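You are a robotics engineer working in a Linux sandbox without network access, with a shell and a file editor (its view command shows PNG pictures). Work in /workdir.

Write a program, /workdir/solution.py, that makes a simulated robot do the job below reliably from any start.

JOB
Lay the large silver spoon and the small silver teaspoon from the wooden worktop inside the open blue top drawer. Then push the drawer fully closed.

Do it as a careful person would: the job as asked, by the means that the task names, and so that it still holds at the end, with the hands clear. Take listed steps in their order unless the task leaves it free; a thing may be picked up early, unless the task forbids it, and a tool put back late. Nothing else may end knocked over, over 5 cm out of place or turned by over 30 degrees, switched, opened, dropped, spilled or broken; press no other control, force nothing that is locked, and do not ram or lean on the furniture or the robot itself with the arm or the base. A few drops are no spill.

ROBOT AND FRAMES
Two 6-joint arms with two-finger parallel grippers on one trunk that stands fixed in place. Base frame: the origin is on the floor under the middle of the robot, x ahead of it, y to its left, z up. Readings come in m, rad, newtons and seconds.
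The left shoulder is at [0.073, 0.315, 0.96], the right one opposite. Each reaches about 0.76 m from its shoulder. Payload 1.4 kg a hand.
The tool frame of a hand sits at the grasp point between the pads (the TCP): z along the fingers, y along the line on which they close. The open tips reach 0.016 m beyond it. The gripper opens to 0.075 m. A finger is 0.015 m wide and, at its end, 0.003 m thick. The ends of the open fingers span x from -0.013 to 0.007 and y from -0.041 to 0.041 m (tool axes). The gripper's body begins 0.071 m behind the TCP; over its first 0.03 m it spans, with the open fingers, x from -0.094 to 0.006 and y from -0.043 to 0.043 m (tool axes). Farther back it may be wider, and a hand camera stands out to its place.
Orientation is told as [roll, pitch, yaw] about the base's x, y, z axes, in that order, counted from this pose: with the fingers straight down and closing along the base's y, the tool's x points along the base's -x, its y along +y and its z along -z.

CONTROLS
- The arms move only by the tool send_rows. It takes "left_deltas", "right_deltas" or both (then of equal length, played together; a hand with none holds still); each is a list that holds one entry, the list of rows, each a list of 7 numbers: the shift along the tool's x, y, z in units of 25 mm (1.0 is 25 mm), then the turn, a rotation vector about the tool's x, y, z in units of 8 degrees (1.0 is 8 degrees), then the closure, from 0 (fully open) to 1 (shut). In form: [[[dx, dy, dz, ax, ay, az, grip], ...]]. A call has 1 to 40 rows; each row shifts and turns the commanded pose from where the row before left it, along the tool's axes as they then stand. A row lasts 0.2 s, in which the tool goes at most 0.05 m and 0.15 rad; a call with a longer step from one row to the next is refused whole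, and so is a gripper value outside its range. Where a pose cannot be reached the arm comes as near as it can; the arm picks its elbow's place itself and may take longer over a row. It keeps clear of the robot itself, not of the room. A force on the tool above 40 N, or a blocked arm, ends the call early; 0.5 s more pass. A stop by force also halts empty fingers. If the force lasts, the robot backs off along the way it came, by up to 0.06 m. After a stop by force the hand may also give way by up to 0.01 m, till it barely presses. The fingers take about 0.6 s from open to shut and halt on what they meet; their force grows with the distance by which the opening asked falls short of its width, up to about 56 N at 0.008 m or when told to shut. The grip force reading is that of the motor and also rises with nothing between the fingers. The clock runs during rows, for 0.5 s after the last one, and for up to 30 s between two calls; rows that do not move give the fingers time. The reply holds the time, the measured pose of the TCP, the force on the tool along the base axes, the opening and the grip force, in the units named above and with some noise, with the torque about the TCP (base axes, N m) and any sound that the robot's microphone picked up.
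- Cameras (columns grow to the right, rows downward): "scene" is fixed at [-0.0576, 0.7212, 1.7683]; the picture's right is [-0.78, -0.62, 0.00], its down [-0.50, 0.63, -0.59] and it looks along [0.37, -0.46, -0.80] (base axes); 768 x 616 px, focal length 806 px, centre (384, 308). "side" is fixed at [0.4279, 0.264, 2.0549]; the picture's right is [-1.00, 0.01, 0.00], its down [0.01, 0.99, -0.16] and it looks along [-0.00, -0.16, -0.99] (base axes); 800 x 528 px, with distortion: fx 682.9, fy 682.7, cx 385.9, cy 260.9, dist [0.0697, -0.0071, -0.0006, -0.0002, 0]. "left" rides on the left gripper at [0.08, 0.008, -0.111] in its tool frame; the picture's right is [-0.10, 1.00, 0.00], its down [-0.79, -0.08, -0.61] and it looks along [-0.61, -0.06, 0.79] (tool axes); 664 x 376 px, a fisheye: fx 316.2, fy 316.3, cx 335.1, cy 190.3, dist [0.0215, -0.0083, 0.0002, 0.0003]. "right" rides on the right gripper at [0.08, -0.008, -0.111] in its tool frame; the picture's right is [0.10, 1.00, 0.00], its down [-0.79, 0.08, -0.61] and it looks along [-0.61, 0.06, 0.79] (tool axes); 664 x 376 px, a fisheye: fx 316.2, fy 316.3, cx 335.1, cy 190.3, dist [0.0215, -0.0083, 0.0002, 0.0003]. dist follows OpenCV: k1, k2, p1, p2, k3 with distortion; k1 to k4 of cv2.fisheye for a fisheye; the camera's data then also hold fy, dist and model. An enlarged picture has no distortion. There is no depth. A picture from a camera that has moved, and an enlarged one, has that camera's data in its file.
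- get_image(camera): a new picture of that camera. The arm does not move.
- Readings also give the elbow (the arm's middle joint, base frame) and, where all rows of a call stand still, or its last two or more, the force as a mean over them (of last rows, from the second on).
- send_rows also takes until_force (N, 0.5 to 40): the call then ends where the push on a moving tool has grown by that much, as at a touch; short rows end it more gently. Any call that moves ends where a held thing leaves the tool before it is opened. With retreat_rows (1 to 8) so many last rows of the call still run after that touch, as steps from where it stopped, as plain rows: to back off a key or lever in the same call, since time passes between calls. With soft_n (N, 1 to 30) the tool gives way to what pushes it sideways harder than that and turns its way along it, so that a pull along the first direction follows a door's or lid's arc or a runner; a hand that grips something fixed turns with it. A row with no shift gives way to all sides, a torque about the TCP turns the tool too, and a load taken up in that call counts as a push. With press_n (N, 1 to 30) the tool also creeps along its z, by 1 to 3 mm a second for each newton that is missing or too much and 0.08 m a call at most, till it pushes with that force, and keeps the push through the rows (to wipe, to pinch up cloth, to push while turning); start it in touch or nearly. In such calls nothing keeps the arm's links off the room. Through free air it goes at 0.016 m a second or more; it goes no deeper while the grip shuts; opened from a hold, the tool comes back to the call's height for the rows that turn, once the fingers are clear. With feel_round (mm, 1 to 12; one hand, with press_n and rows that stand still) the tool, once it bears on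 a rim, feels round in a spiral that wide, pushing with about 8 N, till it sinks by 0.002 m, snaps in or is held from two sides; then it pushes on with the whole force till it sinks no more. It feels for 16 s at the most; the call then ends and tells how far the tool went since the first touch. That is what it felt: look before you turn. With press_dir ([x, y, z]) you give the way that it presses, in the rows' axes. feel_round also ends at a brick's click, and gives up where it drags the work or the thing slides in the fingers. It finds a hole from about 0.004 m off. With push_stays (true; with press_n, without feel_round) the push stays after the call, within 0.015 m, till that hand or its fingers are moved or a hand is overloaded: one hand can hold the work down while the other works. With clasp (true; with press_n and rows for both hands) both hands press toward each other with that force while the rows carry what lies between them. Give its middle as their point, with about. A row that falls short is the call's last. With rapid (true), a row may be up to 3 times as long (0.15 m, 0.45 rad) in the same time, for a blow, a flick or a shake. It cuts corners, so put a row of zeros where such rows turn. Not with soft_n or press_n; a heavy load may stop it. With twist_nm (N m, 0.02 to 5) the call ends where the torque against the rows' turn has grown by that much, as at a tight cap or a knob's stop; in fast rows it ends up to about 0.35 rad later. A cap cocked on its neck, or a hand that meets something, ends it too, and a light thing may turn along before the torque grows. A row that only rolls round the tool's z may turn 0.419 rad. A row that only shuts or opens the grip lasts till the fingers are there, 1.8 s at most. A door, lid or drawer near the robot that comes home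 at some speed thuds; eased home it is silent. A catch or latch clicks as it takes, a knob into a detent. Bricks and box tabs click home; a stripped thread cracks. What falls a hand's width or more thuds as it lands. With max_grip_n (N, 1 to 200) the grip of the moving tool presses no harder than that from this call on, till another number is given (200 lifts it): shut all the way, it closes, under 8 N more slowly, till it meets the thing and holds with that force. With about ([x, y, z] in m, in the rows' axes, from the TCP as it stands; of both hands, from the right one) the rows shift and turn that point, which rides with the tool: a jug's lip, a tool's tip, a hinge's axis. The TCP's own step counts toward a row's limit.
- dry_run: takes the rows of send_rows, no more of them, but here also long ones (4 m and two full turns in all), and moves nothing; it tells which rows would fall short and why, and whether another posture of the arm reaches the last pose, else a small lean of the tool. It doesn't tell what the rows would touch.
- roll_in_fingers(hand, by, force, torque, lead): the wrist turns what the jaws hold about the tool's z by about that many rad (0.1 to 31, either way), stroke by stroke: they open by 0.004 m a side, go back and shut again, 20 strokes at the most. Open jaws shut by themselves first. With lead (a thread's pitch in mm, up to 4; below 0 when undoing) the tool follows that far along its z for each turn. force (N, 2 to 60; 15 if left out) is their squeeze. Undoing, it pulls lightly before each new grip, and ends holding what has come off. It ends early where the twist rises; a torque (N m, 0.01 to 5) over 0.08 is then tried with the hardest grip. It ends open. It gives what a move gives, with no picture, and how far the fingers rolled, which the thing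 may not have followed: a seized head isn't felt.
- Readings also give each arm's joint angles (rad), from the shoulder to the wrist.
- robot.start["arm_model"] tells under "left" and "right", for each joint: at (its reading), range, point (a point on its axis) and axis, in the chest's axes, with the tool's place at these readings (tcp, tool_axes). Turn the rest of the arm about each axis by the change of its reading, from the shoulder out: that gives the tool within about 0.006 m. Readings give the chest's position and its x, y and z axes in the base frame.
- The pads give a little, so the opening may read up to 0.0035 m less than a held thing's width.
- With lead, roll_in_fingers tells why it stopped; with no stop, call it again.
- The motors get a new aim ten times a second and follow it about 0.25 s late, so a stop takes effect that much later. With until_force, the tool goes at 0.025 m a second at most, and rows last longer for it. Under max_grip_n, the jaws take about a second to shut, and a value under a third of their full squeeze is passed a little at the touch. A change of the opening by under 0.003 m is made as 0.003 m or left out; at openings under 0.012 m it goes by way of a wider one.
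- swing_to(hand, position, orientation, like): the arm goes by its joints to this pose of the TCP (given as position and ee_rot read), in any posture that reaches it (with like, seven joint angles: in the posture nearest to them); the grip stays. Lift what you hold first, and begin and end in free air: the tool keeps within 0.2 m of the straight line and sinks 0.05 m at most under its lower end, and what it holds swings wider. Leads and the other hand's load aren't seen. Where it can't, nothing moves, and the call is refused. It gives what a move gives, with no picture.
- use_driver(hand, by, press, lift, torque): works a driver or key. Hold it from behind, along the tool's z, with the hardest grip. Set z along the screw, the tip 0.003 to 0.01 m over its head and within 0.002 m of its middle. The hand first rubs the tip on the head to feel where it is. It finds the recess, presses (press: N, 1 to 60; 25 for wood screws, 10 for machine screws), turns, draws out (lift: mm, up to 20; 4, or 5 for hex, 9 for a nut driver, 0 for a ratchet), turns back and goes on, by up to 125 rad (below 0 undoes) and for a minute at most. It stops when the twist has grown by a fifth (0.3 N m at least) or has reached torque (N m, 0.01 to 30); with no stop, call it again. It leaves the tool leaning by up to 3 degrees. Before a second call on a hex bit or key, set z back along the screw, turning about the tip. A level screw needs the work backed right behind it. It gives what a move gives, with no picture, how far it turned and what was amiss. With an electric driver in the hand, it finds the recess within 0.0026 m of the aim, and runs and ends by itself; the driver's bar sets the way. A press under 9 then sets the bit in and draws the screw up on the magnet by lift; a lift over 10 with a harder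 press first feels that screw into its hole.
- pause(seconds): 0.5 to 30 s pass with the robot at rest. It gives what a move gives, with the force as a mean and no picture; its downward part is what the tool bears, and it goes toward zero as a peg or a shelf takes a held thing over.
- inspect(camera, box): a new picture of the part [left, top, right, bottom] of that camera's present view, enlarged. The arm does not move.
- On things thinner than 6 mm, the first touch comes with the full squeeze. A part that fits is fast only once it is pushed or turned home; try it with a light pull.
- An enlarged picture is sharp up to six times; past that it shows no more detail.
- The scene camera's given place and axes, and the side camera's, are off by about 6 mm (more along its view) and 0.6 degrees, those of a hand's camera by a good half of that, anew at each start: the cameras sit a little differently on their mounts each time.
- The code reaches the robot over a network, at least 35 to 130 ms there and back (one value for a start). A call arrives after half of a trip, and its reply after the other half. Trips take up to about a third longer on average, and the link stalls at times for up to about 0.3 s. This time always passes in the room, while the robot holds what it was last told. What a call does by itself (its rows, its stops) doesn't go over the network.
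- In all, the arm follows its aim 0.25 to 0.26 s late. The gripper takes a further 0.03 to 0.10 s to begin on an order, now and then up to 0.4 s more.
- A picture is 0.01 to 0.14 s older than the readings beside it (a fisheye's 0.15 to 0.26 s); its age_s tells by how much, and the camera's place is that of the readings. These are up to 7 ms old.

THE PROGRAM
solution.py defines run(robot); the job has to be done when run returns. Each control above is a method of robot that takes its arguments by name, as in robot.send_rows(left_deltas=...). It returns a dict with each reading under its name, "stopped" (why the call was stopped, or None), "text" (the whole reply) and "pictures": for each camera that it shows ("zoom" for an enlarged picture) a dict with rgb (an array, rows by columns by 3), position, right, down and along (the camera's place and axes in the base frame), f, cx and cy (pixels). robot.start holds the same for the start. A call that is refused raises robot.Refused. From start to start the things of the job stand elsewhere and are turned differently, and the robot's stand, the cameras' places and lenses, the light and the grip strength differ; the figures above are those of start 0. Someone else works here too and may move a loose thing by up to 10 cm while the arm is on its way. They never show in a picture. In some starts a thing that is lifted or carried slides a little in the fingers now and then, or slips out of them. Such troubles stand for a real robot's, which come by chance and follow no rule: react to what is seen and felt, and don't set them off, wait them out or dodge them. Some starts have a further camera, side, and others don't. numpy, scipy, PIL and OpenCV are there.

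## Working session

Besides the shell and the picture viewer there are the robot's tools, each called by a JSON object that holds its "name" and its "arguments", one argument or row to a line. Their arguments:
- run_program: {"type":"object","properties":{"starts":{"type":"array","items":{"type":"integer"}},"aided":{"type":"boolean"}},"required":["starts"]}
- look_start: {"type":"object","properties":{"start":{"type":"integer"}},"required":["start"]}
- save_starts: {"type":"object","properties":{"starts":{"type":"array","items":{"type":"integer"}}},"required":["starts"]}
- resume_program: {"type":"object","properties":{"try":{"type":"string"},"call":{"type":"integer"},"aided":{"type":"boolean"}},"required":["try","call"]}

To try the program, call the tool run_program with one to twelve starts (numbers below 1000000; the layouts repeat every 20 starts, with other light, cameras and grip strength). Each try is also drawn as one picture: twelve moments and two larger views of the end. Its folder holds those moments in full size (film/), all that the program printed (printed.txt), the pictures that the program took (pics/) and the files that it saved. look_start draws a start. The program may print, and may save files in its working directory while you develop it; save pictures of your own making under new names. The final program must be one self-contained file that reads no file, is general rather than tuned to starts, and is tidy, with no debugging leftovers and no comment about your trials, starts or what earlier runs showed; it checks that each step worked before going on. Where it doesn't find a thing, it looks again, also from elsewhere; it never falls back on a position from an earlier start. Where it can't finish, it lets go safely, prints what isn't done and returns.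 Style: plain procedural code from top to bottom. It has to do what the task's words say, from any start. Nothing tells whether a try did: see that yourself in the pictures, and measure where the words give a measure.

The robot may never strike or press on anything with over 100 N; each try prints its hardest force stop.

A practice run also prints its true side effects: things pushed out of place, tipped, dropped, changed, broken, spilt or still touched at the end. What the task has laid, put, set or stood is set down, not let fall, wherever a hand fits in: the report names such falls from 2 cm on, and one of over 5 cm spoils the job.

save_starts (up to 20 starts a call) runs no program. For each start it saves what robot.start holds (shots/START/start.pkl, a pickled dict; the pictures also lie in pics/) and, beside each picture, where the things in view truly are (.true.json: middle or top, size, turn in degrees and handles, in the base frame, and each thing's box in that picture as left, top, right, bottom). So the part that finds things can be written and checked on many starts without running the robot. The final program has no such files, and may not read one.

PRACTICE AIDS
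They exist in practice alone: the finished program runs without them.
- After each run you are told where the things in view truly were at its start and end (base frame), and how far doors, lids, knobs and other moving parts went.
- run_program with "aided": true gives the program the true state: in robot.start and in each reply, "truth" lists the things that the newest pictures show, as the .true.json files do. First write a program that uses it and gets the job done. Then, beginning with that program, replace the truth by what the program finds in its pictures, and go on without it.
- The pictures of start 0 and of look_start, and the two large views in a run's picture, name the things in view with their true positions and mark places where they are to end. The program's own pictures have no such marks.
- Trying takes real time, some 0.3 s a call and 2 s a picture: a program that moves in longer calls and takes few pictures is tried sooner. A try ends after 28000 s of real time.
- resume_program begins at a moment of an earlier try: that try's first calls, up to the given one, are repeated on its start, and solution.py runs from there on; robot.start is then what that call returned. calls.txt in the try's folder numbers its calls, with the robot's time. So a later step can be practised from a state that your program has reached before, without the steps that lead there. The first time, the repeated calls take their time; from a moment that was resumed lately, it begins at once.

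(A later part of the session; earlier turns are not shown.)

```bash
cd /workdir/dev; wc -l parts/*.py; cat parts/00_head.py parts/10_cam.py parts/20_drawer.py
```

```text
   33 parts/00_head.py
   55 parts/10_cam.py
  138 parts/20_drawer.py
  218 parts/30_arm.py
  105 parts/35_handcam.py
  162 parts/40_spoon.py
  183 parts/50_plan.py
  230 parts/60_job.py
 1124 total
"""Lay the spoon and the teaspoon from the worktop in the open drawer, then push it shut.

The left arm does the work. A fixed camera finds the drawer, the hand's camera finds the
spoons and guides each grasp, and every height is taken by touch. A spoon that lies too far
away to be gripped is first drawn nearer with the fingertips.

The "kitchen frame" has its origin under the worktop's front edge at the drawer's middle:
u runs to the right along the edge, v into the worktop, z up from the floor. Lengths are in m.
"""
from types import SimpleNamespace

import cv2
import numpy as np
from scipy.optimize import minimize
from scipy.spatial.transform import Rotation

UP = np.array([0.0, 0.0, 1.0])

WORKTOP_Z, WORKTOP_UNDER_Z = 0.91, 0.87
DRAWER_FLOOR_Z, DRAWER_WALL_Z = 0.76, 0.842
FRONT_FOOT_Z, FRONT_TOP_Z = 0.725, 0.867
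FRONT_HALF, INSIDE_HALF = 0.298, 0.2615
SHUT_V = 0.038      # the drawer's face lies this far under the worktop when it is shut

# Boxes (low corner, high corner, kitchen frame) that the arm keeps out of: the cabinets,
# the side wall, and the parts of the worktop on which other things stand.
KEEP_OUT = np.array([
    [[-2.0, SHUT_V, 0.0], [0.35, 0.62, WORKTOP_UNDER_Z]],
    [[0.35, -2.0, 0.0], [1.0, 1.0, 3.0]],
    [[-0.39, 0.265, WORKTOP_Z], [0.35, 0.62, 1.11]],
    [[0.09, 0.06, WORKTOP_Z], [0.35, 0.62, 1.18]],
    [[-0.15, 0.185, WORKTOP_Z], [-0.04, 0.3, 0.932]],
])

# ---------------------------------------------------------------- general helpers

def combinations(*values):
    return [grid.ravel() for grid in np.meshgrid(*values, indexing="ij")]


def climb(merit, start, steps):
    """The nearest peak of a function and its height."""
    simplex = start + np.vstack([np.zeros(len(steps)), np.diag(steps)])
    result = minimize(lambda values: -merit(values), start, method="Nelder-Mead",
                      options=dict(initial_simplex=simplex, xatol=2e-4, fatol=1e-3, maxfev=300))
    return result.x, -result.fun


# ---------------------------------------------------------------- cameras

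def camera_axes(cam):
    return np.array([cam["right"], cam["down"], cam["along"]], float)


def project(cam, points):
    """Pixels at which a camera shows points of the base frame."""
    x, y, z = np.moveaxis((points - cam["position"]) @ camera_axes(cam).T, -1, 0)
    if cam.get("model") == "fisheye":
        radius = np.hypot(x, y) + 1e-12
        angle = np.arctan2(radius, z)
        scale = angle * np.polyval([*cam["dist"][::-1], 1.0], angle ** 2) / radius
        x, y = x * scale, y * scale
    else:
        z = np.maximum(z, 1e-3)
        x, y = x / z, y / z
        if "dist" in cam:
            k1, k2, _, _, k3 = cam["dist"]
            scale = np.polyval([k3, k2, k1, 1.0], np.minimum(x * x + y * y, 2.0))
            x, y = x * scale, y * scale
    return np.stack([cam["cx"] + cam["f"] * x, cam["cy"] + cam.get("fy", cam["f"]) * y], -1)


def sample(cam, image, points):
    """Values of an image of that camera at points of the base frame; 0 outside of it."""
    pixels = project(cam, points).astype(np.float32)
    values = cv2.remap(image, pixels.reshape(len(pixels), -1, 2), None, cv2.INTER_LINEAR)
    return values.reshape(pixels.shape[:-1] + image.shape[2:])


def level_axes(yaw):
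    """Rows: the level direction at that yaw, the one to its left, and up."""
    c, s = np.cos(yaw), np.sin(yaw)
    return np.array([[c, s, 0.0], [-s, c, 0.0], [0.0, 0.0, 1.0]])


def log_colour(rgb, blur):
    return np.log(cv2.GaussianBlur(rgb.astype(np.float32), (0, 0), blur) + 12.0)


# ---------------------------------------------------------------- finding the drawer

def furniture(front):
    """Boxes (low corner, high corner) in the kitchen frame, with the drawer's face at v = front."""
    wall = INSIDE_HALF + 0.015
    return np.array([
        [[-2.0, 0.0, WORKTOP_UNDER_Z], [0.345, 0.62, WORKTOP_Z]],
        [[-FRONT_HALF, front, FRONT_FOOT_Z], [FRONT_HALF, front + 0.019, FRONT_TOP_Z]],
        [[-wall, front + 0.019, 0.748], [-INSIDE_HALF, front + 0.5, DRAWER_WALL_Z]],
        [[INSIDE_HALF, front + 0.019, 0.748], [wall, front + 0.5, DRAWER_WALL_Z]],
        [[-0.1, front - 0.041, 0.790], [0.1, front - 0.029, 0.802]],
        [[-wall, front + 0.019, 0.748], [wall, front + 0.033, DRAWER_WALL_Z]],
        [[-wall, front + 0.019, 0.748], [wall, front + 0.5, DRAWER_FLOOR_Z]],
    ])


def make_kitchen(x, y, yaw, front):
    return SimpleNamespace(origin=np.array([x, y, 0.0]), yaw=yaw, axes=level_axes(yaw), front=front)


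def to_base(kitchen, points):
    return kitchen.origin + np.asarray(points, float) @ kitchen.axes


def to_kitchen(kitchen, points):
    return (points - kitchen.origin) @ kitchen.axes.T


def guess_kitchens(cam):
    """Likeliest places where a wooden edge, a pale gap and a blue strip run side by side."""
    colour = log_colour(cam["rgb"], 0.8)
    warmth = colour[..., 0] - colour[..., 2]
    warmth -= np.percentile(warmth, 35)
    wood, blue = np.clip((warmth - 0.15) / 0.25, 0, 1), np.clip((-warmth - 0.15) / 0.25, 0, 1)
    pale = (1 - wood - blue) * np.clip(cam["rgb"].max(2) / 60.0, 0, 1)
    kinds = np.dstack([wood, blue, pale]).astype(np.float32)
    cell, middle = 0.007, np.array([0.4, 0.15, 0.0])
    steps = np.arange(-0.8, 0.8, cell)
    u, v = np.meshgrid(steps, steps)
    gaps = np.arange(round(0.15 / cell), round(0.44 / cell))

    def band(image, half, near, far):
        size = (round(2 * half / cell), round((far - near) / cell))
        mean = cv2.blur(np.ascontiguousarray(image), size, borderType=cv2.BORDER_CONSTANT)
        return np.roll(mean, -round((near + far) / 2 / cell), 0)

    guesses = []
    for yaw in np.radians(np.arange(-180, 180, 3)):
        axes = level_axes(yaw)
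        grid = middle + np.stack([u, v, 0 * u], -1) @ axes
        low = sample(cam, kinds, grid + UP * FRONT_TOP_Z)
        high = sample(cam, kinds, grid + UP * WORKTOP_Z)
        rim = np.where((v > (cam["position"] - middle) @ axes[1])[..., None], low, high)
        edge = (band(rim[..., 0], 0.3, 0, 0.021) + band(rim[..., 2], 0.24, -0.021, 0)
                + band(high[..., 0], 0.3, 0.01, 0.07))
        edge[(grid @ axes[1] < 0.25) | (np.linalg.norm(grid, axis=2) > 1.0)] = -9
        front = (2 * band(low[..., 1], FRONT_HALF, 0, 0.021) - band(low[..., 1], 0.24, 0.028, 0.049)
                 + band(low[..., 2], 0.24, 0.028, 0.15))
        fronts = np.stack([np.roll(front, gap, 0) for gap in gaps])
        total = edge + fronts.max(0)
        at = np.unravel_index(total.argmax(), total.shape)
        guesses.append((total[at], *grid[at][:2], yaw, -cell * gaps[fronts[(..., *at)].argmax()]))
    guesses = np.array(guesses)
    score = guesses[:, 0]
    peaks = guesses[(score >= np.roll(score, 1)) & (score > np.roll(score, -1))]
    return peaks[np.argsort(-peaks[:, 0])[:2]]


def furniture_edges(front, eye):
    """Points on the furniture's edges that can be seen from eye, their directions, and
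    whether they slide with the drawer (all in the kitchen frame)."""
    boxes = furniture(front)
    points, directions, slides = [], [], []
    for index, box in enumerate(boxes[:5]):
        low, high = np.maximum(box[0], [-0.6, -1, 0]), np.minimum(box[1], [1, 0.25, 1])
        for axis in range(3):
            for corner in ((0, 0), (0, 1), (1, 0), (1, 1)):
                start = np.where(np.insert(corner, axis, 0), high, low)
                spacing = 0.02 if axis == 0 else 0.008
                for along in np.arange(low[axis] + 0.004, high[axis], spacing):
                    points.append(np.where(np.arange(3) == axis, along, start))
                    directions.append(np.eye(3)[axis])
                    slides.append(index > 0)
    points = np.array(points)
    solid = np.vstack([boxes, [[[-2, SHUT_V, 0], [0.32, 0.6, WORKTOP_UNDER_Z]]]])
    reach = (solid[None] + [[0.001], [-0.001]] - points[:, None, None]) / (eye - points)[:, None, None]
    enter, leave = reach.min(2).max(2), reach.max(2).min(2)
    seen = ~np.any((enter < leave) & (leave > 0), 1)
    return points[seen], np.array(directions)[seen], np.array(slides)[seen]


def edge_maps(cam, spread):
    """For each of 12 directions, how clearly the picture has an edge that runs that way."""
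    colour = log_colour(cam["rgb"], 0.8)
    gx, gy = (cv2.Sobel(colour, cv2.CV_32F, *order) / 8 for order in ((1, 0), (0, 1)))
    maps = []
    for angle in np.arange(12) * np.pi / 12:
        across = np.abs(gy * np.cos(angle) - gx * np.sin(angle)).max(2)
        along = np.abs(gx * np.cos(angle) + gy * np.sin(angle)).max(2)
        strength = np.maximum(across - 2.5 * along, 0) * cam.get("mask", 1)
        strength = cv2.GaussianBlur((strength / (strength + 0.03)).astype(np.float32), (0, 0), spread)
        maps.append(strength - cv2.GaussianBlur(strength, (0, 0), 12))
    return np.array(maps)


def fit_kitchen(cam, start, u_range, v_range):
    """Lay the furniture's edges on the picture, near a first guess: how well they fit, and where."""
    coarse, fine = edge_maps(cam, 2.5), edge_maps(cam, 1.0)
    points, directions, slides = furniture_edges(start.front, to_kitchen(start, cam["position"]))

    def agreement(change, maps):
        du, dv, turn, slide, dz = change
        axes = level_axes(start.yaw + turn)
        world = to_base(start, [du, dv, dz]) + (points + np.outer(slides, [0, slide, 0])) @ axes
        pixels = project(cam, world)
        run = project(cam, world + 0.005 * directions @ axes) - pixels
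        way = np.round(np.arctan2(run[:, 1], run[:, 0]) * 12 / np.pi).astype(int) % 12
        x, y = np.round(pixels).astype(int).T
        shown = (x >= 0) & (y >= 0) & (x < maps.shape[2]) & (y < maps.shape[1])
        return maps[way[shown], y[shown], x[shown]].sum() / len(points) - (dz / 0.15) ** 2

    def refine(change):
        for maps, step in ((coarse, 0.008), (fine, 0.003)):
            change, score = climb(lambda change: agreement(change, maps), change, step * np.array([1, 1, 2, 1, 1]))
        return score, change

    tries = np.transpose(combinations(np.arange(-u_range, u_range, 0.007), np.arange(-v_range, v_range, 0.007),
                                      [-0.02, 0, 0.02], [0, 0.008], [0]))
    tries = sorted(tries, key=lambda change: -agreement(change, coarse))
    score, (du, dv, turn, slide, _) = max(map(refine, tries[:60:6]), key=lambda fit: fit[0])
    return score, make_kitchen(*to_base(start, [du, dv, 0])[:2], start.yaw + turn, start.front + slide)


def find_kitchen(cam):
    """The kitchen's place as one picture shows it."""
    fits = [fit_kitchen(cam, make_kitchen(*guess[1:]), 0.28, 0.014) for guess in guess_kitchens(cam)]
    return max(fits, key=lambda fit: fit[0])[1]
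```

```bash
cd /workdir/dev; cat parts/30_arm.py parts/35_handcam.py
```

```text
# ---------------------------------------------------------------- the arm's geometry

ARM_BASE = np.array([0.06, 0.30, 0.96])
SHOULDER_OUT, UPPER_ARM, FOREARM, FOREARM_KINK, WRIST_LINK = 0.02, 0.264, 0.2523, 0.2402, 0.074
WRIST_TO_TCP = np.array([0.044, 0.0, 0.1662])
JOINT_LOW = np.array([-2.583, -1.536, 0.035, -1.536, 0.035, -2.059])
JOINT_HIGH = np.array([3.019, 2.059, 3.054, 1.536, 3.107, 2.059])
TOOL_DOWN = np.diag([-1.0, 1.0, -1.0])
FINGER_TIP = np.array([0.0, 0.0, 0.016])
FULL_OPENING = 0.075
TRUNK_BOX = np.array([[[-0.08, -0.45, 0.82], [0.17, 0.45, 0.87]]])


def tool_rotation(heading, lean, roll=0.0):
    """Tool axes (columns) with the fingers leaning from straight down towards the heading."""
    angles = np.stack(np.broadcast_arrays(heading, roll, -np.asarray(lean)), -1)
    turn = Rotation.from_euler("ZXY", angles.reshape(-1, 3)).as_matrix()
    return turn.reshape(angles.shape[:-1] + (3, 3)) @ TOOL_DOWN


def level(heading):
    return np.stack([np.cos(heading), np.sin(heading), np.zeros_like(heading)], -1)


def joints_for(position, rotation):
    """Joint angles for tool poses, and whether each lies well within the arm's range."""
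    x, y, z = np.moveaxis(rotation, -1, 0)
    wrist = position - rotation @ WRIST_TO_TCP - ARM_BASE
    azimuth = np.arctan2(wrist[..., 1], wrist[..., 0])
    out, side = level(azimuth), level(azimuth + np.pi / 2)
    pitch = np.arctan2((z * out).sum(-1), z[..., 2]) % (2 * np.pi)
    radius = np.hypot(wrist[..., 0], wrist[..., 1]) - SHOULDER_OUT - WRIST_LINK * np.sin(pitch)
    height = wrist[..., 2] - WRIST_LINK * np.cos(pitch)
    span = np.hypot(radius, height)
    bend = np.arccos(np.clip((span ** 2 - UPPER_ARM ** 2 - FOREARM ** 2) / (2 * UPPER_ARM * FOREARM), -1, 1))
    shoulder = np.arctan2(radius, height) - np.arctan2(FOREARM * np.sin(bend), UPPER_ARM + FOREARM * np.cos(bend))
    elbow = bend + FOREARM_KINK
    hinge = np.sin(pitch)[..., None] * UP - np.cos(pitch)[..., None] * out
    joints = np.stack([-azimuth, shoulder, elbow, pitch - shoulder - elbow,
                       np.pi / 2 + np.arcsin(np.clip((z * side).sum(-1), -1, 1)),
                       np.arctan2(-(y * hinge).sum(-1), -(x * hinge).sum(-1))], -1)
    in_range = np.all((joints > JOINT_LOW + 0.06) & (joints < JOINT_HIGH - 0.06), -1)
    return joints, in_range & (span < UPPER_ARM + FOREARM - 0.006) & (np.abs(joints[..., 4] - np.pi / 2) < 1.2)


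def arm_pose(joints):
    """Tool position and axes, elbow, wrist and wrist motor for joint angles."""
    turn, shoulder, elbow, pitch, sway, roll = np.moveaxis(joints, -1, 0)
    out, side = level(-turn), level(np.pi / 2 - turn)

    def link(angle):
        return np.sin(angle)[..., None] * out + np.cos(angle)[..., None] * UP

    elbow_at = ARM_BASE + SHOULDER_OUT * out + UPPER_ARM * link(shoulder)
    wrist_at = elbow_at + FOREARM * link(shoulder + elbow - FOREARM_KINK)
    hand, hinge = link(shoulder + elbow + pitch), link(shoulder + elbow + pitch - np.pi / 2)
    sway, roll = sway[..., None], roll[..., None]
    z, y = np.sin(sway) * hand - np.cos(sway) * side, np.sin(sway) * side + np.cos(sway) * hand
    rotation = np.stack([-np.cos(roll) * hinge - np.sin(roll) * y, np.cos(roll) * y - np.sin(roll) * hinge, z], -1)
    centre = wrist_at + WRIST_LINK * hand
    return centre + rotation @ WRIST_TO_TCP, rotation, elbow_at, wrist_at, centre + 0.06 * hinge


def arm_balls(joints, opening):
    """Centres and radii of balls that cover the arm, all but the last 3 cm of the fingers."""
    position, rotation, elbow, wrist, motor = arm_pose(joints)
    finger = [(-0.035, 0.004, -0.028, 0.012), (-0.008, 0.004, -0.04, 0.012), (-0.055, 0.008, -0.048, 0.014),
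              (-0.076, 0.010, -0.066, 0.014), (-0.03, 0.012, -0.062, 0.014)]
    hand = [(x, side * (opening / 2 + y), z, radius) for x, y, z, radius in finger for side in (-1, 1)]
    hand += [(x, y, -0.086, 0.016) for x in (-0.08, -0.044, -0.008) for y in (-0.034, 0.034)]
    hand += [(-0.044, 0, -0.12, 0.033), (-0.044, 0, -0.166, 0.035),
             (0.04, 0.005, -0.121, 0.008), (0.088, 0.009, -0.121, 0.015)]
    hand = np.array(hand)
    links = [motor] + [wrist + share * (elbow - wrist) for share in (0, 0.25, 0.5, 0.75, 1)]
    centres = np.concatenate([position[..., None, :] + hand[:, :3] @ np.swapaxes(rotation, -1, -2),
                              np.stack(links, -2)], -2)
    return centres, np.concatenate([hand[:, 3], np.full(len(links), 0.042)])


def box_distance(points, boxes):
    """Distance from each point to the nearest box; negative inside."""
    nearest = np.inf
    for low, high in boxes:
        beyond = np.maximum(low - points, points - high)
        distance = np.linalg.norm(np.maximum(beyond, 0), axis=-1) + np.minimum(beyond.max(-1), 0)
        nearest = np.minimum(nearest, distance)
    return nearest


def clearance(kitchen, joints, opening):
    """Least distance between the arm and the room (but for the drawer's floor) or the trunk."""
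    centres, radii = arm_balls(joints, opening)
    boxes = np.vstack([furniture(kitchen.front)[:-1], KEEP_OUT])
    distance = np.minimum(box_distance(to_kitchen(kitchen, centres), boxes), box_distance(centres, TRUNK_BOX))
    return (distance - radii).min(-1)


def azimuth_of(point):
    """The direction in which a point lies from the arm's base."""
    return np.arctan2(point[1] - ARM_BASE[1], point[0] - ARM_BASE[0])


# ---------------------------------------------------------------- moving

def tool_pose(reading):
    rotation = Rotation.from_euler("xyz", reading["left_ee_rot"]).as_matrix() @ TOOL_DOWN
    return np.array(reading["left_position"]), rotation


def make_arm(robot):
    """The left arm: its newest reading, the pose and closure that it was last told, the turn
    from the told to the true tool, and the estimates of its camera's place on the mount."""
    position, rotation = tool_pose(robot.start)
    return SimpleNamespace(robot=robot, reading=robot.start, position=position, rotation=rotation,
                           grip=0.0, twist=np.eye(3), mounts=[])


def read_position(arm):
    return tool_pose(arm.reading)[0]


def within_reach(arm, position, rotation):
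    """Whether the true tool can be brought to these poses."""
    return joints_for(position, arm.twist.T @ rotation)[1]


def send(arm, rows):
    """Play rows. If the robot ends them early, go on from where it stands and return False."""
    for first in range(0, len(rows), 40):
        arm.reading = arm.robot.send_rows(left_deltas=[rows[first:first + 40]])
        if arm.reading["stopped"]:
            arm.position, arm.rotation = tool_pose(arm.reading)
            return False
    return True


def follow(arm, poses, speed=0.15, rest=0):
    """Go through tool poses in straight lines, then stand for some rows."""
    rows = []
    for position, rotation in poses:
        offset, turn = position - arm.position, Rotation.from_matrix(arm.rotation.T @ rotation).as_rotvec()
        count = max(1, int(np.ceil(max(np.linalg.norm(offset) / (0.2 * speed), np.linalg.norm(turn) / 0.12))))
        for index in range(count):
            axes = arm.rotation @ Rotation.from_rotvec(turn * index / count).as_matrix()
            step = np.concatenate([offset @ axes / 0.025, np.degrees(turn) / 8]) / count
            rows.append([*step.tolist(), arm.grip])
        arm.position, arm.rotation = np.array(position), rotation
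    return send(arm, rows + [[0.0] * 6 + [arm.grip]] * rest)


def shift(arm, offset, speed=0.1, rest=0):
    return follow(arm, [(arm.position + offset, arm.rotation)], speed, rest)


def settle_at(arm, position, rotation):
    """Bring the true tool to a pose, making up for the wrist's error and the joints' give."""
    arrived = follow(arm, [(position, arm.twist.T @ rotation)], speed=0.1, rest=1)
    for _ in range(3):
        miss = position - read_position(arm)
        if not arrived or (np.linalg.norm(miss[:2]) < 0.0012 and abs(miss[2]) < 0.005):
            break
        arrived = shift(arm, np.clip(miss, -0.01, 0.01) * [1, 1, abs(miss[2]) > 0.005], rest=1)
    return arrived


def set_opening(arm, opening):
    grip = float(np.clip(1 - opening / FULL_OPENING, 0, 1))
    if grip != arm.grip:
        arm.grip = grip
        follow(arm, [], rest=4)


def holding(arm):
    return arm.grip == 1 and arm.reading["left_opening"] > 0.0008


def joint_line(start, end):
    count = max(2, int(np.ceil(np.abs(end - start).max() / 0.07)) + 1)
    return np.linspace(start, end, count)[1:]


def folded(azimuth):
    """Joint angles with the hand drawn in high above the trunk."""
    return np.array([-azimuth, -0.35, 1.75, 1.25, np.pi / 2, 0.0])


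def travel(arm, kitchen, goal):
    """Go to joint angles through free air, folding the arm on the way if need be."""
    start = joints_for(arm.position, arm.rotation)[0]
    routes = [[start, goal], [start, folded(-start[0]), goal], [start, folded(-goal[0]), goal],
              [start, folded(-start[0]), folded(-goal[0]), goal]]
    paths = [np.vstack([joint_line(a, b) for a, b in zip(route, route[1:])]) for route in routes]

    def room(path):
        position, rotation = arm_pose(path)[:2]
        tips = box_distance(to_kitchen(kitchen, position + rotation @ FINGER_TIP), furniture(kitchen.front))
        return round(min(clearance(kitchen, path, FULL_OPENING).min(), tips.min() - 0.01, 0.04), 2)

    return follow(arm, zip(*arm_pose(max(paths, key=room))[:2]), speed=0.22, rest=1)


def lower_to_touch(arm, deepest):
    """Lower the tool until it stays behind its command; False if nothing bears it down to z = deepest."""
    while True:
        before = read_position(arm)[2]
        if not shift(arm, -0.01 * UP, speed=0.025):
            return False
        height = read_position(arm)[2]
        if height - arm.position[2] > 0.008 and before - height < 0.004:
            return True
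        if min(height, arm.position[2] + 0.02) < deepest:
            return False


def ease_off(arm):
    """Take the push off a tool that rests on something, without lifting it."""
    return shift(arm, (read_position(arm)[2] - arm.position[2] - 0.003) * UP, speed=0.03, rest=1)


# ---------------------------------------------------------------- the hand's camera

# A finger's outline as the hand's camera sees it, in tool axes, y counted from its pad.
FINGER_OUTLINE = np.array([[-0.0423, 0.0, -0.045], [-0.0118, 0.0, 0.0032], [0.006, 0.0003, 0.017],
                           [0.006, 0.0038, 0.0163], [0.006, 0.0085, -0.0101], [0.006, 0.0233, -0.045]])


def finger_points(points, opening, side):
    return (np.asarray(points) + [0, opening / 2, 0]) * [1, side, 1]


def mount_error(cam, position, rotation, opening):
    """How far the camera sits from its given place, in tool axes, going by the dark fingers."""
    brightness = log_colour(cam["rgb"], 0.8).mean(2)
    corners = np.arange(len(FINGER_OUTLINE))
    outline = np.transpose([np.interp(np.linspace(0, corners[-1], 41), corners, axis) for axis in FINGER_OUTLINE.T])

    def contrast(error, gap):
        total = 0.0
        for side in (-1, 1):
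            pixels = project(cam, position + (finger_points(outline, opening, side) - error) @ rotation.T)
            outward = side * np.gradient(pixels, axis=0)[:, ::-1] * [1, -1]
            outward *= gap / np.linalg.norm(outward, axis=1)[:, None]
            outer, inner = cv2.remap(brightness, np.float32([pixels + outward, pixels - outward]), None, cv2.INTER_LINEAR)
            total += np.tanh((outer - inner) / 0.6).mean()
        return total

    steps = np.arange(-0.01, 0.0101, 0.002)
    error = max(np.transpose(combinations(steps, steps, [-0.005, 0, 0.005])), key=lambda error: contrast(error, 2.5))
    return climb(lambda error: contrast(error, 1.2), error, [0.002] * 3)[0]


def hand_mask(cam, position, rotation, opening):
    """1 where the picture shows the room, 0 where the hand or the lens's rim hides it."""
    height, width = cam["rgb"].shape[:2]
    columns, rows = np.meshgrid(np.arange(width) - cam["cx"], np.arange(height) - cam["cy"])
    mask = (np.hypot(columns, rows) < 1.1 * cam["f"]).astype(np.uint8)
    root = [[0.006, 0.028, -0.06], [0.006, 0.015, -0.074], [-0.09, 0.0, -0.074]]
    parts = [finger_points([*FINGER_OUTLINE, *root], opening, side) for side in (-1, 1)]
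    parts.append([[x, y, z] for x in (0.006, -0.09) for y in (-0.046, 0.046) for z in (-0.064, -0.13)])
    for part in parts:
        corners = project(cam, position + np.array(part) @ rotation.T)
        cv2.fillConvexPoly(mask, cv2.convexHull(np.round(corners).astype(np.int32)), 0)
    return cv2.erode(mask, np.ones((5, 5), np.uint8))


def sight_lines(cam, pixels):
    """Unit vectors along which the hand's camera sees pixels."""
    matrix = np.array([[cam["f"], 0, cam["cx"]], [0, cam["fy"], cam["cy"]], [0, 0, 1]])
    flat = cv2.fisheye.undistortPoints(np.float64(pixels).reshape(-1, 1, 2), matrix, np.float64(cam["dist"]))
    lines = np.insert(flat.reshape(-1, 2), 2, 1, axis=1) @ camera_axes(cam)
    return (lines / np.linalg.norm(lines, axis=1)[:, None]).reshape(np.shape(pixels)[:-1] + (3,))


def wrist_error(cam, kitchen):
    """The turn from the hand's read orientation to its true one: it makes the straight
    lines of the picture run along the kitchen's axes."""
    grey = (60 * log_colour(cam["rgb"], 0.5).mean(2) - 140).clip(0, 255).astype(np.uint8)
    found = cv2.createLineSegmentDetector(quant=1.0).detect(grey)[0]
    ends = np.zeros((0, 2, 2)) if found is None else found.reshape(-1, 2, 2)
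    x, y = ends.mean(1).astype(int).T
    ends = ends[(np.linalg.norm(ends[:, 0] - ends[:, 1], axis=1) > 12) & (cam["mask"][y, x] > 0)]
    if len(ends) < 10:
        return np.eye(3)
    first, last = np.moveaxis(sight_lines(cam, ends), 1, 0)
    length = np.linalg.norm(first - last, axis=1)
    normal, middle = np.cross(first, last) / length[:, None], (first + last) / 2

    def cost(turn, spread):
        axes = Rotation.from_rotvec(-turn).apply(kitchen.axes)
        miss = (normal @ axes.T) ** 2 / (1.05 - (middle @ axes.T) ** 2)
        width = spread ** 2 + (0.001 / length) ** 2
        return 0.05 * (turn @ turn) / 0.07 ** 2 - (length * np.exp(-miss.min(1) / (2 * width))).sum()

    turn = np.zeros(3)
    for spread in (0.06, 0.03, 0.012):
        turn = minimize(cost, turn, args=(spread,)).x
    return Rotation.from_rotvec(turn).as_matrix()


def true_view(cam, position, rotation, opening, mount, kitchen):
    """A hand's picture with its camera put right, a mask, and the tool's pose as it shows it."""
    cam = {**cam, "position": cam["position"] + rotation @ mount}
    cam["mask"] = hand_mask(cam, position, rotation, opening)
    turn = wrist_error(cam, kitchen)
    axes = {name: turn @ cam[name] for name in ("right", "down", "along")}
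    return {**cam, **axes, "position": position + turn @ (cam["position"] - position),
            "tool": (position, turn @ rotation)}


def take_picture(robot, camera):
    return robot.get_image(camera=camera)["pictures"][camera]


def look(arm, kitchen):
    """Take a picture from the hand, and learn from it how the true tool is turned."""
    cam = take_picture(arm.robot, "left")
    hand = (*tool_pose(arm.reading), arm.reading["left_opening"])
    if arm.grip < 1:
        arm.mounts.append(mount_error(cam, *hand))
    view = true_view(cam, *hand, np.median(arm.mounts, 0), kitchen)
    arm.twist = view["tool"][1] @ arm.rotation.T
    return view
```

```bash
cd /workdir/dev; cat parts/40_spoon.py parts/50_plan.py
```

```text
# ---------------------------------------------------------------- finding a spoon

SPOON_LENGTHS = {"spoon": 0.189, "teaspoon": 0.14}
BOWL = 0.33     # the bowl's deepest point, in shares of the length from the spoon's middle

# One side of a spoon, in shares of its length: along it towards the bowl, across it, and up.
SPOON_SIDE = np.array([
    [-0.500, 0.000, 0.014], [-0.492, 0.019, 0.014], [-0.470, 0.031, 0.012], [-0.423, 0.031, 0.009],
    [-0.317, 0.029, 0.016], [-0.212, 0.025, 0.033], [-0.106, 0.021, 0.054], [0.000, 0.016, 0.073],
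    [0.079, 0.013, 0.086], [0.132, 0.014, 0.089], [0.169, 0.019, 0.084], [0.185, 0.037, 0.079],
    [0.212, 0.066, 0.072], [0.254, 0.090, 0.067], [0.302, 0.102, 0.067], [0.340, 0.103, 0.067],
    [0.386, 0.095, 0.067], [0.439, 0.073, 0.067], [0.476, 0.045, 0.067], [0.500, 0.000, 0.067]])


def make_spoon(name, centre, yaw):
    """A spoon that lies with its middle over a point of the floor, its bowl pointing along yaw."""
    return SimpleNamespace(name=name, length=SPOON_LENGTHS[name], centre=np.array(centre), yaw=yaw)


def spoon_point(spoon, along):
    """The floor under a spoon at shares of its length from the middle."""
    return spoon.centre + np.multiply.outer(along, spoon.length * level(spoon.yaw))


def spoon_distance(points, spoon):
    """How far points lie beside a spoon's outline, seen from above."""
    along, across, _ = np.moveaxis((points - spoon.centre) @ level_axes(spoon.yaw).T / spoon.length, -1, 0)
    beside = np.maximum(np.abs(across) - np.interp(along, *SPOON_SIDE.T[:2]), 0)
    return spoon.length * np.hypot(np.maximum(np.abs(along) - 0.5, 0), beside)


def spoon_outline(length):
    """Points evenly spaced round a spoon, in its own axes, and the outward direction at each."""
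    ring = length * np.vstack([SPOON_SIDE, SPOON_SIDE[-2::-1] * [1, -1, 1]])
    way = np.concatenate([[0], np.cumsum(np.linalg.norm(np.diff(ring, axis=0), axis=1))])
    marks = np.linspace(0, way[-1], 120, endpoint=False)
    points = np.transpose([np.interp(marks, way, axis) for axis in ring.T])
    outward = np.cross(UP, np.roll(points, -1, 0) - np.roll(points, 1, 0))
    return points, outward / np.linalg.norm(outward, axis=1)[:, None]


def unlike(first, second):
    step = first - second
    square = step[..., 0] ** 2 + step[..., 1] ** 2 + step[..., 2] ** 2
    return square / (1 + square)


def shades(cam, floor_points):
    """Five values a pixel: brightness and two hues, scaled so that a step of 1 stands out,
    1 where the room is seen, and how unlike the pixel is to the floor around it."""
    weights = np.array([[1 / 3, 1 / 3, 1 / 3], [1, 0, -1], [-0.5, 1, -0.5]]) / [[0.35], [0.18], [0.1]]
    values = (log_colour(cam["rgb"], 0.8) @ weights.T).astype(np.float32)
    seen = cam.get("mask", np.ones(values.shape[:2])).astype(np.float32)
    floor = sample(cam, np.dstack([values, seen]), floor_points)
    hue = np.median(floor[floor[..., 3] > 0.98][:, 1:3], 0) if floor[..., 3].max() > 0.98 else 0
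    share = (seen * np.exp(-((values[..., 1:] - hue) ** 2).sum(-1) / 2) + 1e-6)[..., None]
    sums = cv2.GaussianBlur(np.dstack([share * values, share]), (0, 0), 20)
    scale = np.float32([0.6, 1, 1])
    return np.dstack([values, seen, unlike(scale * values, scale * sums[..., :3] / sums[..., 3:])])


def edge_evidence(inner, near, far):
    """How much three shades look like a thing's inside and two of the even ground beside it."""
    step = np.minimum(unlike(inner, near), inner[..., 4])
    clutter = np.minimum(unlike(near, far), near[..., 4])
    return (inner[..., 3] * near[..., 3] > 0.98) * (step - 0.7 * clutter)


def both_parts(handle, bowl):
    """One score from the evidence for a handle and for a bowl: high only if both are."""
    return np.sqrt((np.maximum(handle, 0) + 0.01) * (np.maximum(bowl, 0) + 0.01))


def guess_spoons(cam, image, name, kitchen, area):
    """Likeliest poses of a spoon whose middle lies in a level area (two corners, kitchen frame)."""
    length, cell = SPOON_LENGTHS[name], 0.002
    margin = int(0.55 * length / cell) + 4
    columns, rows = ((area[1] - area[0])[:2] / cell).astype(int) + 1
    x, y = np.meshgrid(np.arange(-margin, columns + margin), np.arange(-margin, rows + margin))
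    grid = to_base(kitchen, area[0] + cell * np.stack([x, y, 0 * x], -1))
    stations = length * SPOON_SIDE[[2, 3, 4, 5, 6, 7, 9, 12, 13, 15, 17, 18]]
    layers = [np.asfortranarray(sample(cam, image, grid + height * UP)) for height in stations[:, 2]]
    best, best_yaw = np.zeros((rows, columns)), np.zeros((rows, columns))
    for yaw in np.radians(np.arange(0, 360, 4)):
        to_cells = level_axes(yaw - kitchen.yaw)[:2, :2] / cell
        found = []
        for (along, half, _), layer in zip(stations, layers):
            sides = []
            for side in (-1, 1):
                spots = [[along, side * across] for across in (max(half - 0.006, 0), half + 0.004, half + 0.009)]
                sides.append(edge_evidence(*(layer[y:y + rows, x:x + columns]
                                             for x, y in margin + np.round(spots @ to_cells).astype(int))))
            found.append(0.5 * np.minimum(*sides) + 0.25 * sum(sides))
        total = both_parts(np.mean(found[:7], 0) + 0.1, np.mean(found[7:], 0) + 0.1)
        best_yaw[total > best], best = yaw, np.maximum(best, total)
    peaks = np.argwhere(best == cv2.dilate(best, np.ones((9, 9))))
    peaks = sorted(peaks, key=lambda peak: -best[tuple(peak)])[:8]
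    return [make_spoon(name, grid[margin + row, margin + column], best_yaw[row, column]) for row, column in peaks]


def fit_spoon(cam, image, guess, leeway):
    """Lay a spoon's outline on the picture. Leeway tells by how much the guess may well be
    off: along the spoon, across it, in height and in yaw."""
    points, outward = spoon_outline(guess.length)
    axes = level_axes(guess.yaw)
    inward = np.abs(points[:, 1]) / np.maximum(np.abs(outward[:, 1]), 0.3) + 0.002 * np.abs(outward[:, 0])
    probes = points + 0.001 * np.array([0 * outward, outward, np.cross(UP, outward)])
    here, outside, ahead = project(cam, guess.centre + probes @ axes)
    run = np.linalg.norm(ahead - here, axis=1)
    pixel = np.clip(0.001 * run / np.abs(np.linalg.det(np.stack([outside - here, ahead - here], 1))), 0.0005, 0.003)
    sight = axes @ (guess.centre - cam["position"])

    def offset(change):
        return [*change[:2], 0] + change[2] * sight / sight[2]

    def shades_at(change, gap):
        steps = np.array([-np.minimum(gap, inward), gap, gap + 0.002 + 2 * pixel])
        spots = (points + steps[..., None] * outward) @ level_axes(guess.yaw + change[3])
        return sample(cam, image, guess.centre + offset(change) @ axes + spots)

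    def merit(change, gap):
        strain = (np.append(offset(change), change[3]) / leeway) ** 2
        return edge_evidence(*shades_at(change, gap)).mean() - 0.01 * (strain + 0.1 * strain ** 2).sum()

    wide, tight = 0.002 + 1.5 * pixel, 1.5 * pixel
    steps = np.arange(-2, 3)
    starts = np.transpose(combinations(0.006 * steps, 0.004 * steps, leeway[2] * steps[1:4], [0]))
    change = max(starts, key=lambda change: merit(change, wide))
    for gap in (wide, tight):
        change = climb(lambda change: merit(change, gap), change, [0.004, 0.002, leeway[2] / 2, 0.02])[0]
    inner, near, far = shades_at(change, 2.5 * pixel)
    weight = np.minimum(run, 0.7) / 0.7 * (inner[:, 3] * near[:, 3] > 0.98)
    found = weight * edge_evidence(inner, near, far)
    part = np.digitize(points[:, 0] / guess.length, [-0.25, 0.17])
    spoon = make_spoon(guess.name, guess.centre + offset(change) @ axes, guess.yaw + change[3])
    spoon.end, spoon.stem, spoon.bowl = np.bincount(part, found) / (np.bincount(part, weight) + 3)
    spoon.score = both_parts((spoon.end + spoon.stem) / 2, spoon.bowl)
    return spoon


def find_spoons(cam, kitchen, area):
    """The spoons that a picture clearly shows in a level area, by their names."""
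    floor = np.transpose(combinations(*np.linspace(*area, 30).T[:2], area[0, 2:]))
    image = shades(cam, to_base(kitchen, floor))
    fits = [fit_spoon(cam, image, guess, [0.05, 0.05, 0.008, 0.3])
            for name in SPOON_LENGTHS for guess in guess_spoons(cam, image, name, kitchen, area)]
    found = {}
    for spoon in sorted(fits, key=lambda spoon: -spoon.score):
        bowl = spoon_point(spoon, BOWL)
        taken = spoon.name in found or any(spoon_distance(bowl, other) < 0.005 for other in found.values())
        if spoon.score > 0.42 and not taken:
            found[spoon.name] = spoon
    return found


def track_spoon(cam, spoon, height_leeway):
    """The spoon as a close picture shows it, or None if it no longer lies about there."""
    around = np.transpose(combinations(np.linspace(-0.05, 0.05, 15), np.linspace(-0.05, 0.05, 15), [0]))
    fit = fit_spoon(cam, shades(cam, spoon.centre + around), spoon, [0.006, 0.008, height_leeway, 0.05])
    return fit if np.median([fit.end, fit.stem, fit.bowl]) > 0.25 else None


# ---------------------------------------------------------------- planning

GRIP_POINT = np.array([0.002, 0.0, 0.013])      # where a handle lies between the pads, in tool axes
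HOVER = 0.03                                    # height of the last look before the fingers land
CARRY_Z = WORKTOP_Z + 0.045                     # height at which a spoon is carried
PUSH_RUN_UP, PUSH_DROP = 0.05, 0.12             # the hand comes down this far before the drawer, from this high


def cheapest(cost, possible):
    return np.argmin(np.where(possible, cost, np.inf)) if possible.any() else None


def plan_view(kitchen, target, heading):
    """Joint angles from which the hand's camera has a spoon at target in full view, or None."""
    turn, lean = combinations(np.radians(np.arange(-90, 91, 10)), np.radians(np.arange(2, 63, 4)))
    rotation = tool_rotation(heading + turn, lean)
    joints, possible = joints_for(target - rotation @ [-0.04, 0, 0.17], rotation)
    possible &= clearance(kitchen, joints, FULL_OPENING) > 0.025
    best = cheapest((turn / 0.3) ** 2 + ((lean - 0.2) / 0.3) ** 2, possible)
    return None if best is None else joints[best]


def resting_position(point, rotation):
    """The TCP's position with the grip point over a point of a floor and the fingertips on that floor."""
    position = point - rotation @ GRIP_POINT
    position[..., 2] = point[..., 2] - np.minimum(rotation @ [0.007, 0, 0.016], rotation @ [-0.013, 0, 0.016])[..., 2]
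    return position


def grasp_pose(kitchen, spoon, along, turn, lean):
    """The tool's pose for a grip on the handle. By the worktop's edge the outer finger is
    kept a little higher, so that it can't catch on the edge as it closes."""
    point, heading = spoon_point(spoon, along), spoon.yaw + turn
    by_edge = to_kitchen(kitchen, point)[..., 1] < 0.025
    rotation = tool_rotation(heading, lean, -0.05 * by_edge * np.cos(heading - kitchen.yaw))
    return resting_position(point, rotation), rotation


def plan_place(arm, kitchen, spoon, grasp, laid):
    """Where on the drawer's floor to lay a spoon held that way, and the room around it and the arm."""
    u, v, turn = combinations(np.arange(-0.2, 0.11, 0.02), np.arange(kitchen.front + 0.08, -0.05, 0.01),
                              np.radians(np.arange(-90, 91, 10)))
    centre = to_base(kitchen, np.stack([u, v, np.full_like(u, DRAWER_FLOOR_Z)], -1))
    rotation = tool_rotation(kitchen.yaw + turn, grasp.lean)
    yaw = kitchen.yaw + turn - grasp.turn
    span = spoon.length * level(yaw)
    position = resting_position(centre + grasp.along * span, rotation)
    half = np.abs(span @ kitchen.axes.T) / 2
    room = np.min([INSIDE_HALF - np.abs(u) - half[:, 0] - 0.02, -v - half[:, 1] - 0.02,
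                   v - half[:, 1] - kitchen.front - 0.045], 0)
    for other in laid:
        line = centre + np.linspace(-0.5, 0.5, 9)[:, None, None] * span
        room = np.minimum(room, spoon_distance(line, other).min(0) - 0.01)
    for height in (CARRY_Z - DRAWER_FLOOR_Z, 0.0, 0.06, 0.13):
        room[~within_reach(arm, position + height * UP, rotation)] = 0.0
        left = room > 0.005
        joints = joints_for(position[left] + height * UP, rotation[left])[0]
        room[left] = np.minimum(room[left], clearance(kitchen, joints, grasp.opening))
    best = cheapest(0.01 * np.abs(turn) + 0.02 * np.abs(u + 0.06) - 0.03 * v - np.minimum(room, 0.04), room > 0.005)
    if best is None:
        return None
    return SimpleNamespace(position=position[best], rotation=rotation[best], room=room[best],
                           spoon=make_spoon(spoon.name, centre[best], yaw[best]))


def plan_grasp(arm, kitchen, spoon, others, laid):
    """The best way to take a spoon by the flat of its handle and lay it in the drawer, or None."""
    along, flip, skew, lean = combinations([-0.37, -0.32, -0.27, -0.23], [0, np.pi],
                                           np.radians(np.arange(-12, 13, 3)), np.radians(np.arange(10, 47, 2)))
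    opening = 0.14 * spoon.length
    position, rotation = grasp_pose(kitchen, spoon, along, flip + skew, lean)
    joints = joints_for(position, rotation)[0]
    possible = clearance(kitchen, joints, opening) > 0.008
    for offset in (0.006 * level(azimuth_of(spoon.centre)), 0.05 * UP):
        possible &= within_reach(arm, position + offset, rotation)
    cost = (((along + 0.28) / 0.045) ** 2 + (np.degrees(skew) / 6) ** 2 + ((np.degrees(lean) - 22) / 12) ** 2
            + ((joints[:, 4] - np.pi / 2) / 0.6) ** 2)
    for other in others:
        for side in (-1, 1):
            tip = position + rotation @ finger_points(FINGER_TIP, opening, side)
            cost += 20 * np.maximum(1 - spoon_distance(tip, other) / 0.015, 0)
    best = None
    while possible.any():
        pick = cheapest(cost, possible)
        if best and cost[pick] >= best.cost:
            break
        possible &= (lean != lean[pick]) | (flip != flip[pick])
        grasp = SimpleNamespace(along=along[pick], turn=flip[pick] + skew[pick], lean=lean[pick], opening=opening)
        grasp.place = plan_place(arm, kitchen, spoon, grasp, laid)
        if grasp.place:
            grasp.cost = cost[pick] + (max(0.036 - grasp.place.room, 0) / 0.008) ** 2
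            best = grasp if not best or grasp.cost < best.cost else best
    return best


def rake_pose(spoon, along, rotation):
    return spoon_point(spoon, along) + 0.002 * UP - rotation @ FINGER_TIP, rotation


def plan_pull(kitchen, spoon, others):
    """A way to draw a spoon nearer that keeps it off the edge, the clutter and the other spoon,
    and its cost."""
    du, dv = combinations(np.arange(-0.16, 0.05, 0.02), np.arange(-0.14, 0.11, 0.02))
    pull = np.stack([du, dv, 0 * du], -1) @ kitchen.axes
    line = spoon_point(spoon, np.linspace(-0.5, 0.5, 7))
    end = line + pull[:, None]
    v = to_kitchen(kitchen, end)[..., 1]
    cost = (((np.linalg.norm(end[:, 2] - ARM_BASE, axis=1) - 0.45) / 0.05) ** 2 + (np.hypot(du, dv) / 0.08) ** 2
            + (np.maximum(0.05 - v.min(1), 0) / 0.006) ** 2 + (np.maximum(v.max(1) - 0.17, 0) / 0.015) ** 2)
    for other in others:
        swept = line + np.linspace(0.25, 1, 6)[:, None, None, None] * pull[:, None]
        cost += 40 * np.maximum(1 - spoon_distance(swept, other).min((0, 2)) / 0.035, 0) ** 2
    best = cheapest(cost, np.hypot(du, dv) > 0.05)
    return pull[best], cost[best]


def plan_rake(arm, kitchen, spoon, others):
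    """The best way to press shut fingertips on a spoon and draw it nearer, or None.
    With the hand rolled on its side the fingers can lean farther and so reach farther."""
    along, turn, lean, roll = combinations([BOWL, -0.38], np.radians(np.arange(-30, 31, 10)),
                                           np.radians(np.arange(20, 67, 2)), np.radians([-90, -75, 0, 75, 90]))
    rotation = (tool_rotation(azimuth_of(spoon.centre) + turn, lean)
                @ Rotation.from_rotvec(np.outer(roll, UP)).as_matrix())
    position = rake_pose(spoon, along, rotation)[0]
    pull, pull_cost = plan_pull(kitchen, spoon, others)
    possible = np.ones(len(along), bool)
    for offset in (0.005 * level(azimuth_of(spoon.centre)), 0.04 * UP, pull, pull + 0.05 * UP):
        possible &= within_reach(arm, position + offset, rotation)
    room = np.min([clearance(kitchen, joints_for(position + offset, rotation)[0], 0.0) for offset in (0, pull)], 0)
    camera_inward = rotation[:, :, 0] @ kitchen.axes[1]
    cost = (4 * (along < 0) + ((np.degrees(lean) - 30) / 13) ** 2 + (turn / 0.5) ** 2 + (roll / 1.2) ** 2
            + 0.5 * camera_inward + (np.maximum(0.022 - room, 0) / 0.004) ** 2)
    best = cheapest(cost, possible & (room > 0.002))
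    if best is None:
        return None
    return SimpleNamespace(along=along[best], rotation=rotation[best], pull=pull, cost=cost[best] + pull_cost)


def plan_push(kitchen):
    """Tool poses that keep the shut fingertips on the drawer's face from open to shut, or None.

    The hand starts steep, where the trunk is near, and flattens to pass under the worktop."""
    turn, lean, roll = combinations(np.radians(np.arange(-70, 71, 10)), np.radians(np.arange(20, 91, 10)),
                                    np.radians(np.arange(-90, 91, 22.5)))
    rotation = (tool_rotation(kitchen.yaw + np.pi / 2 + turn, lean)
                @ Rotation.from_rotvec(np.outer(roll, UP)).as_matrix())
    inward = kitchen.axes[1]
    askew = np.arccos(np.clip(rotation[:, :, 2] @ inward, -1, 1))
    fronts = np.linspace(kitchen.front, SHUT_V, max(3, int((SHUT_V - kitchen.front) / 0.04) + 1))
    plans = []
    for u in (-0.23, -0.19, -0.15, 0.15):
        total, stages, links = 0.0, [], []
        for front in fronts:
            now = make_kitchen(*kitchen.origin[:2], kitchen.yaw, front)
            position = to_base(kitchen, [u, front, 0.785]) - rotation @ FINGER_TIP
            joints, possible = joints_for(position, rotation)
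            room = clearance(now, joints, 0.0)
            if front == fronts[0]:
                for height in (0.0, 0.06, PUSH_DROP):
                    before, reached = joints_for(position - PUSH_RUN_UP * inward + height * UP, rotation)
                    possible &= reached
                    room = np.minimum(room, clearance(now, before, 0.0))
            if front == fronts[-1]:
                possible &= joints_for(position + 0.03 * inward, rotation)[1]
            kept = np.flatnonzero(possible & (room > 0.005))
            if not len(kept):
                break
            wanted, weight = (0.04, 3) if front > -0.03 else (0.025, 1)
            cost = ((np.maximum(wanted - room, 0) / 0.008) ** 2 + weight * (askew / 0.7) ** 2)[kept]
            if stages:
                steps = total + 6 * ((joints[kept, None] - stages[-1]) ** 2).sum(-1)
                links.append(steps.argmin(1))
                cost += steps.min(1)
            total = cost
            stages.append(joints[kept])
        else:
            chosen = [total.argmin()]
            for link in links[::-1]:
                chosen.insert(0, link[chosen[0]])
            plans.append((total.min(), [arm_pose(stage[index])[:2] for stage, index in zip(stages, chosen)]))
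    return min(plans, key=lambda plan: plan[0])[1] if plans else None
```

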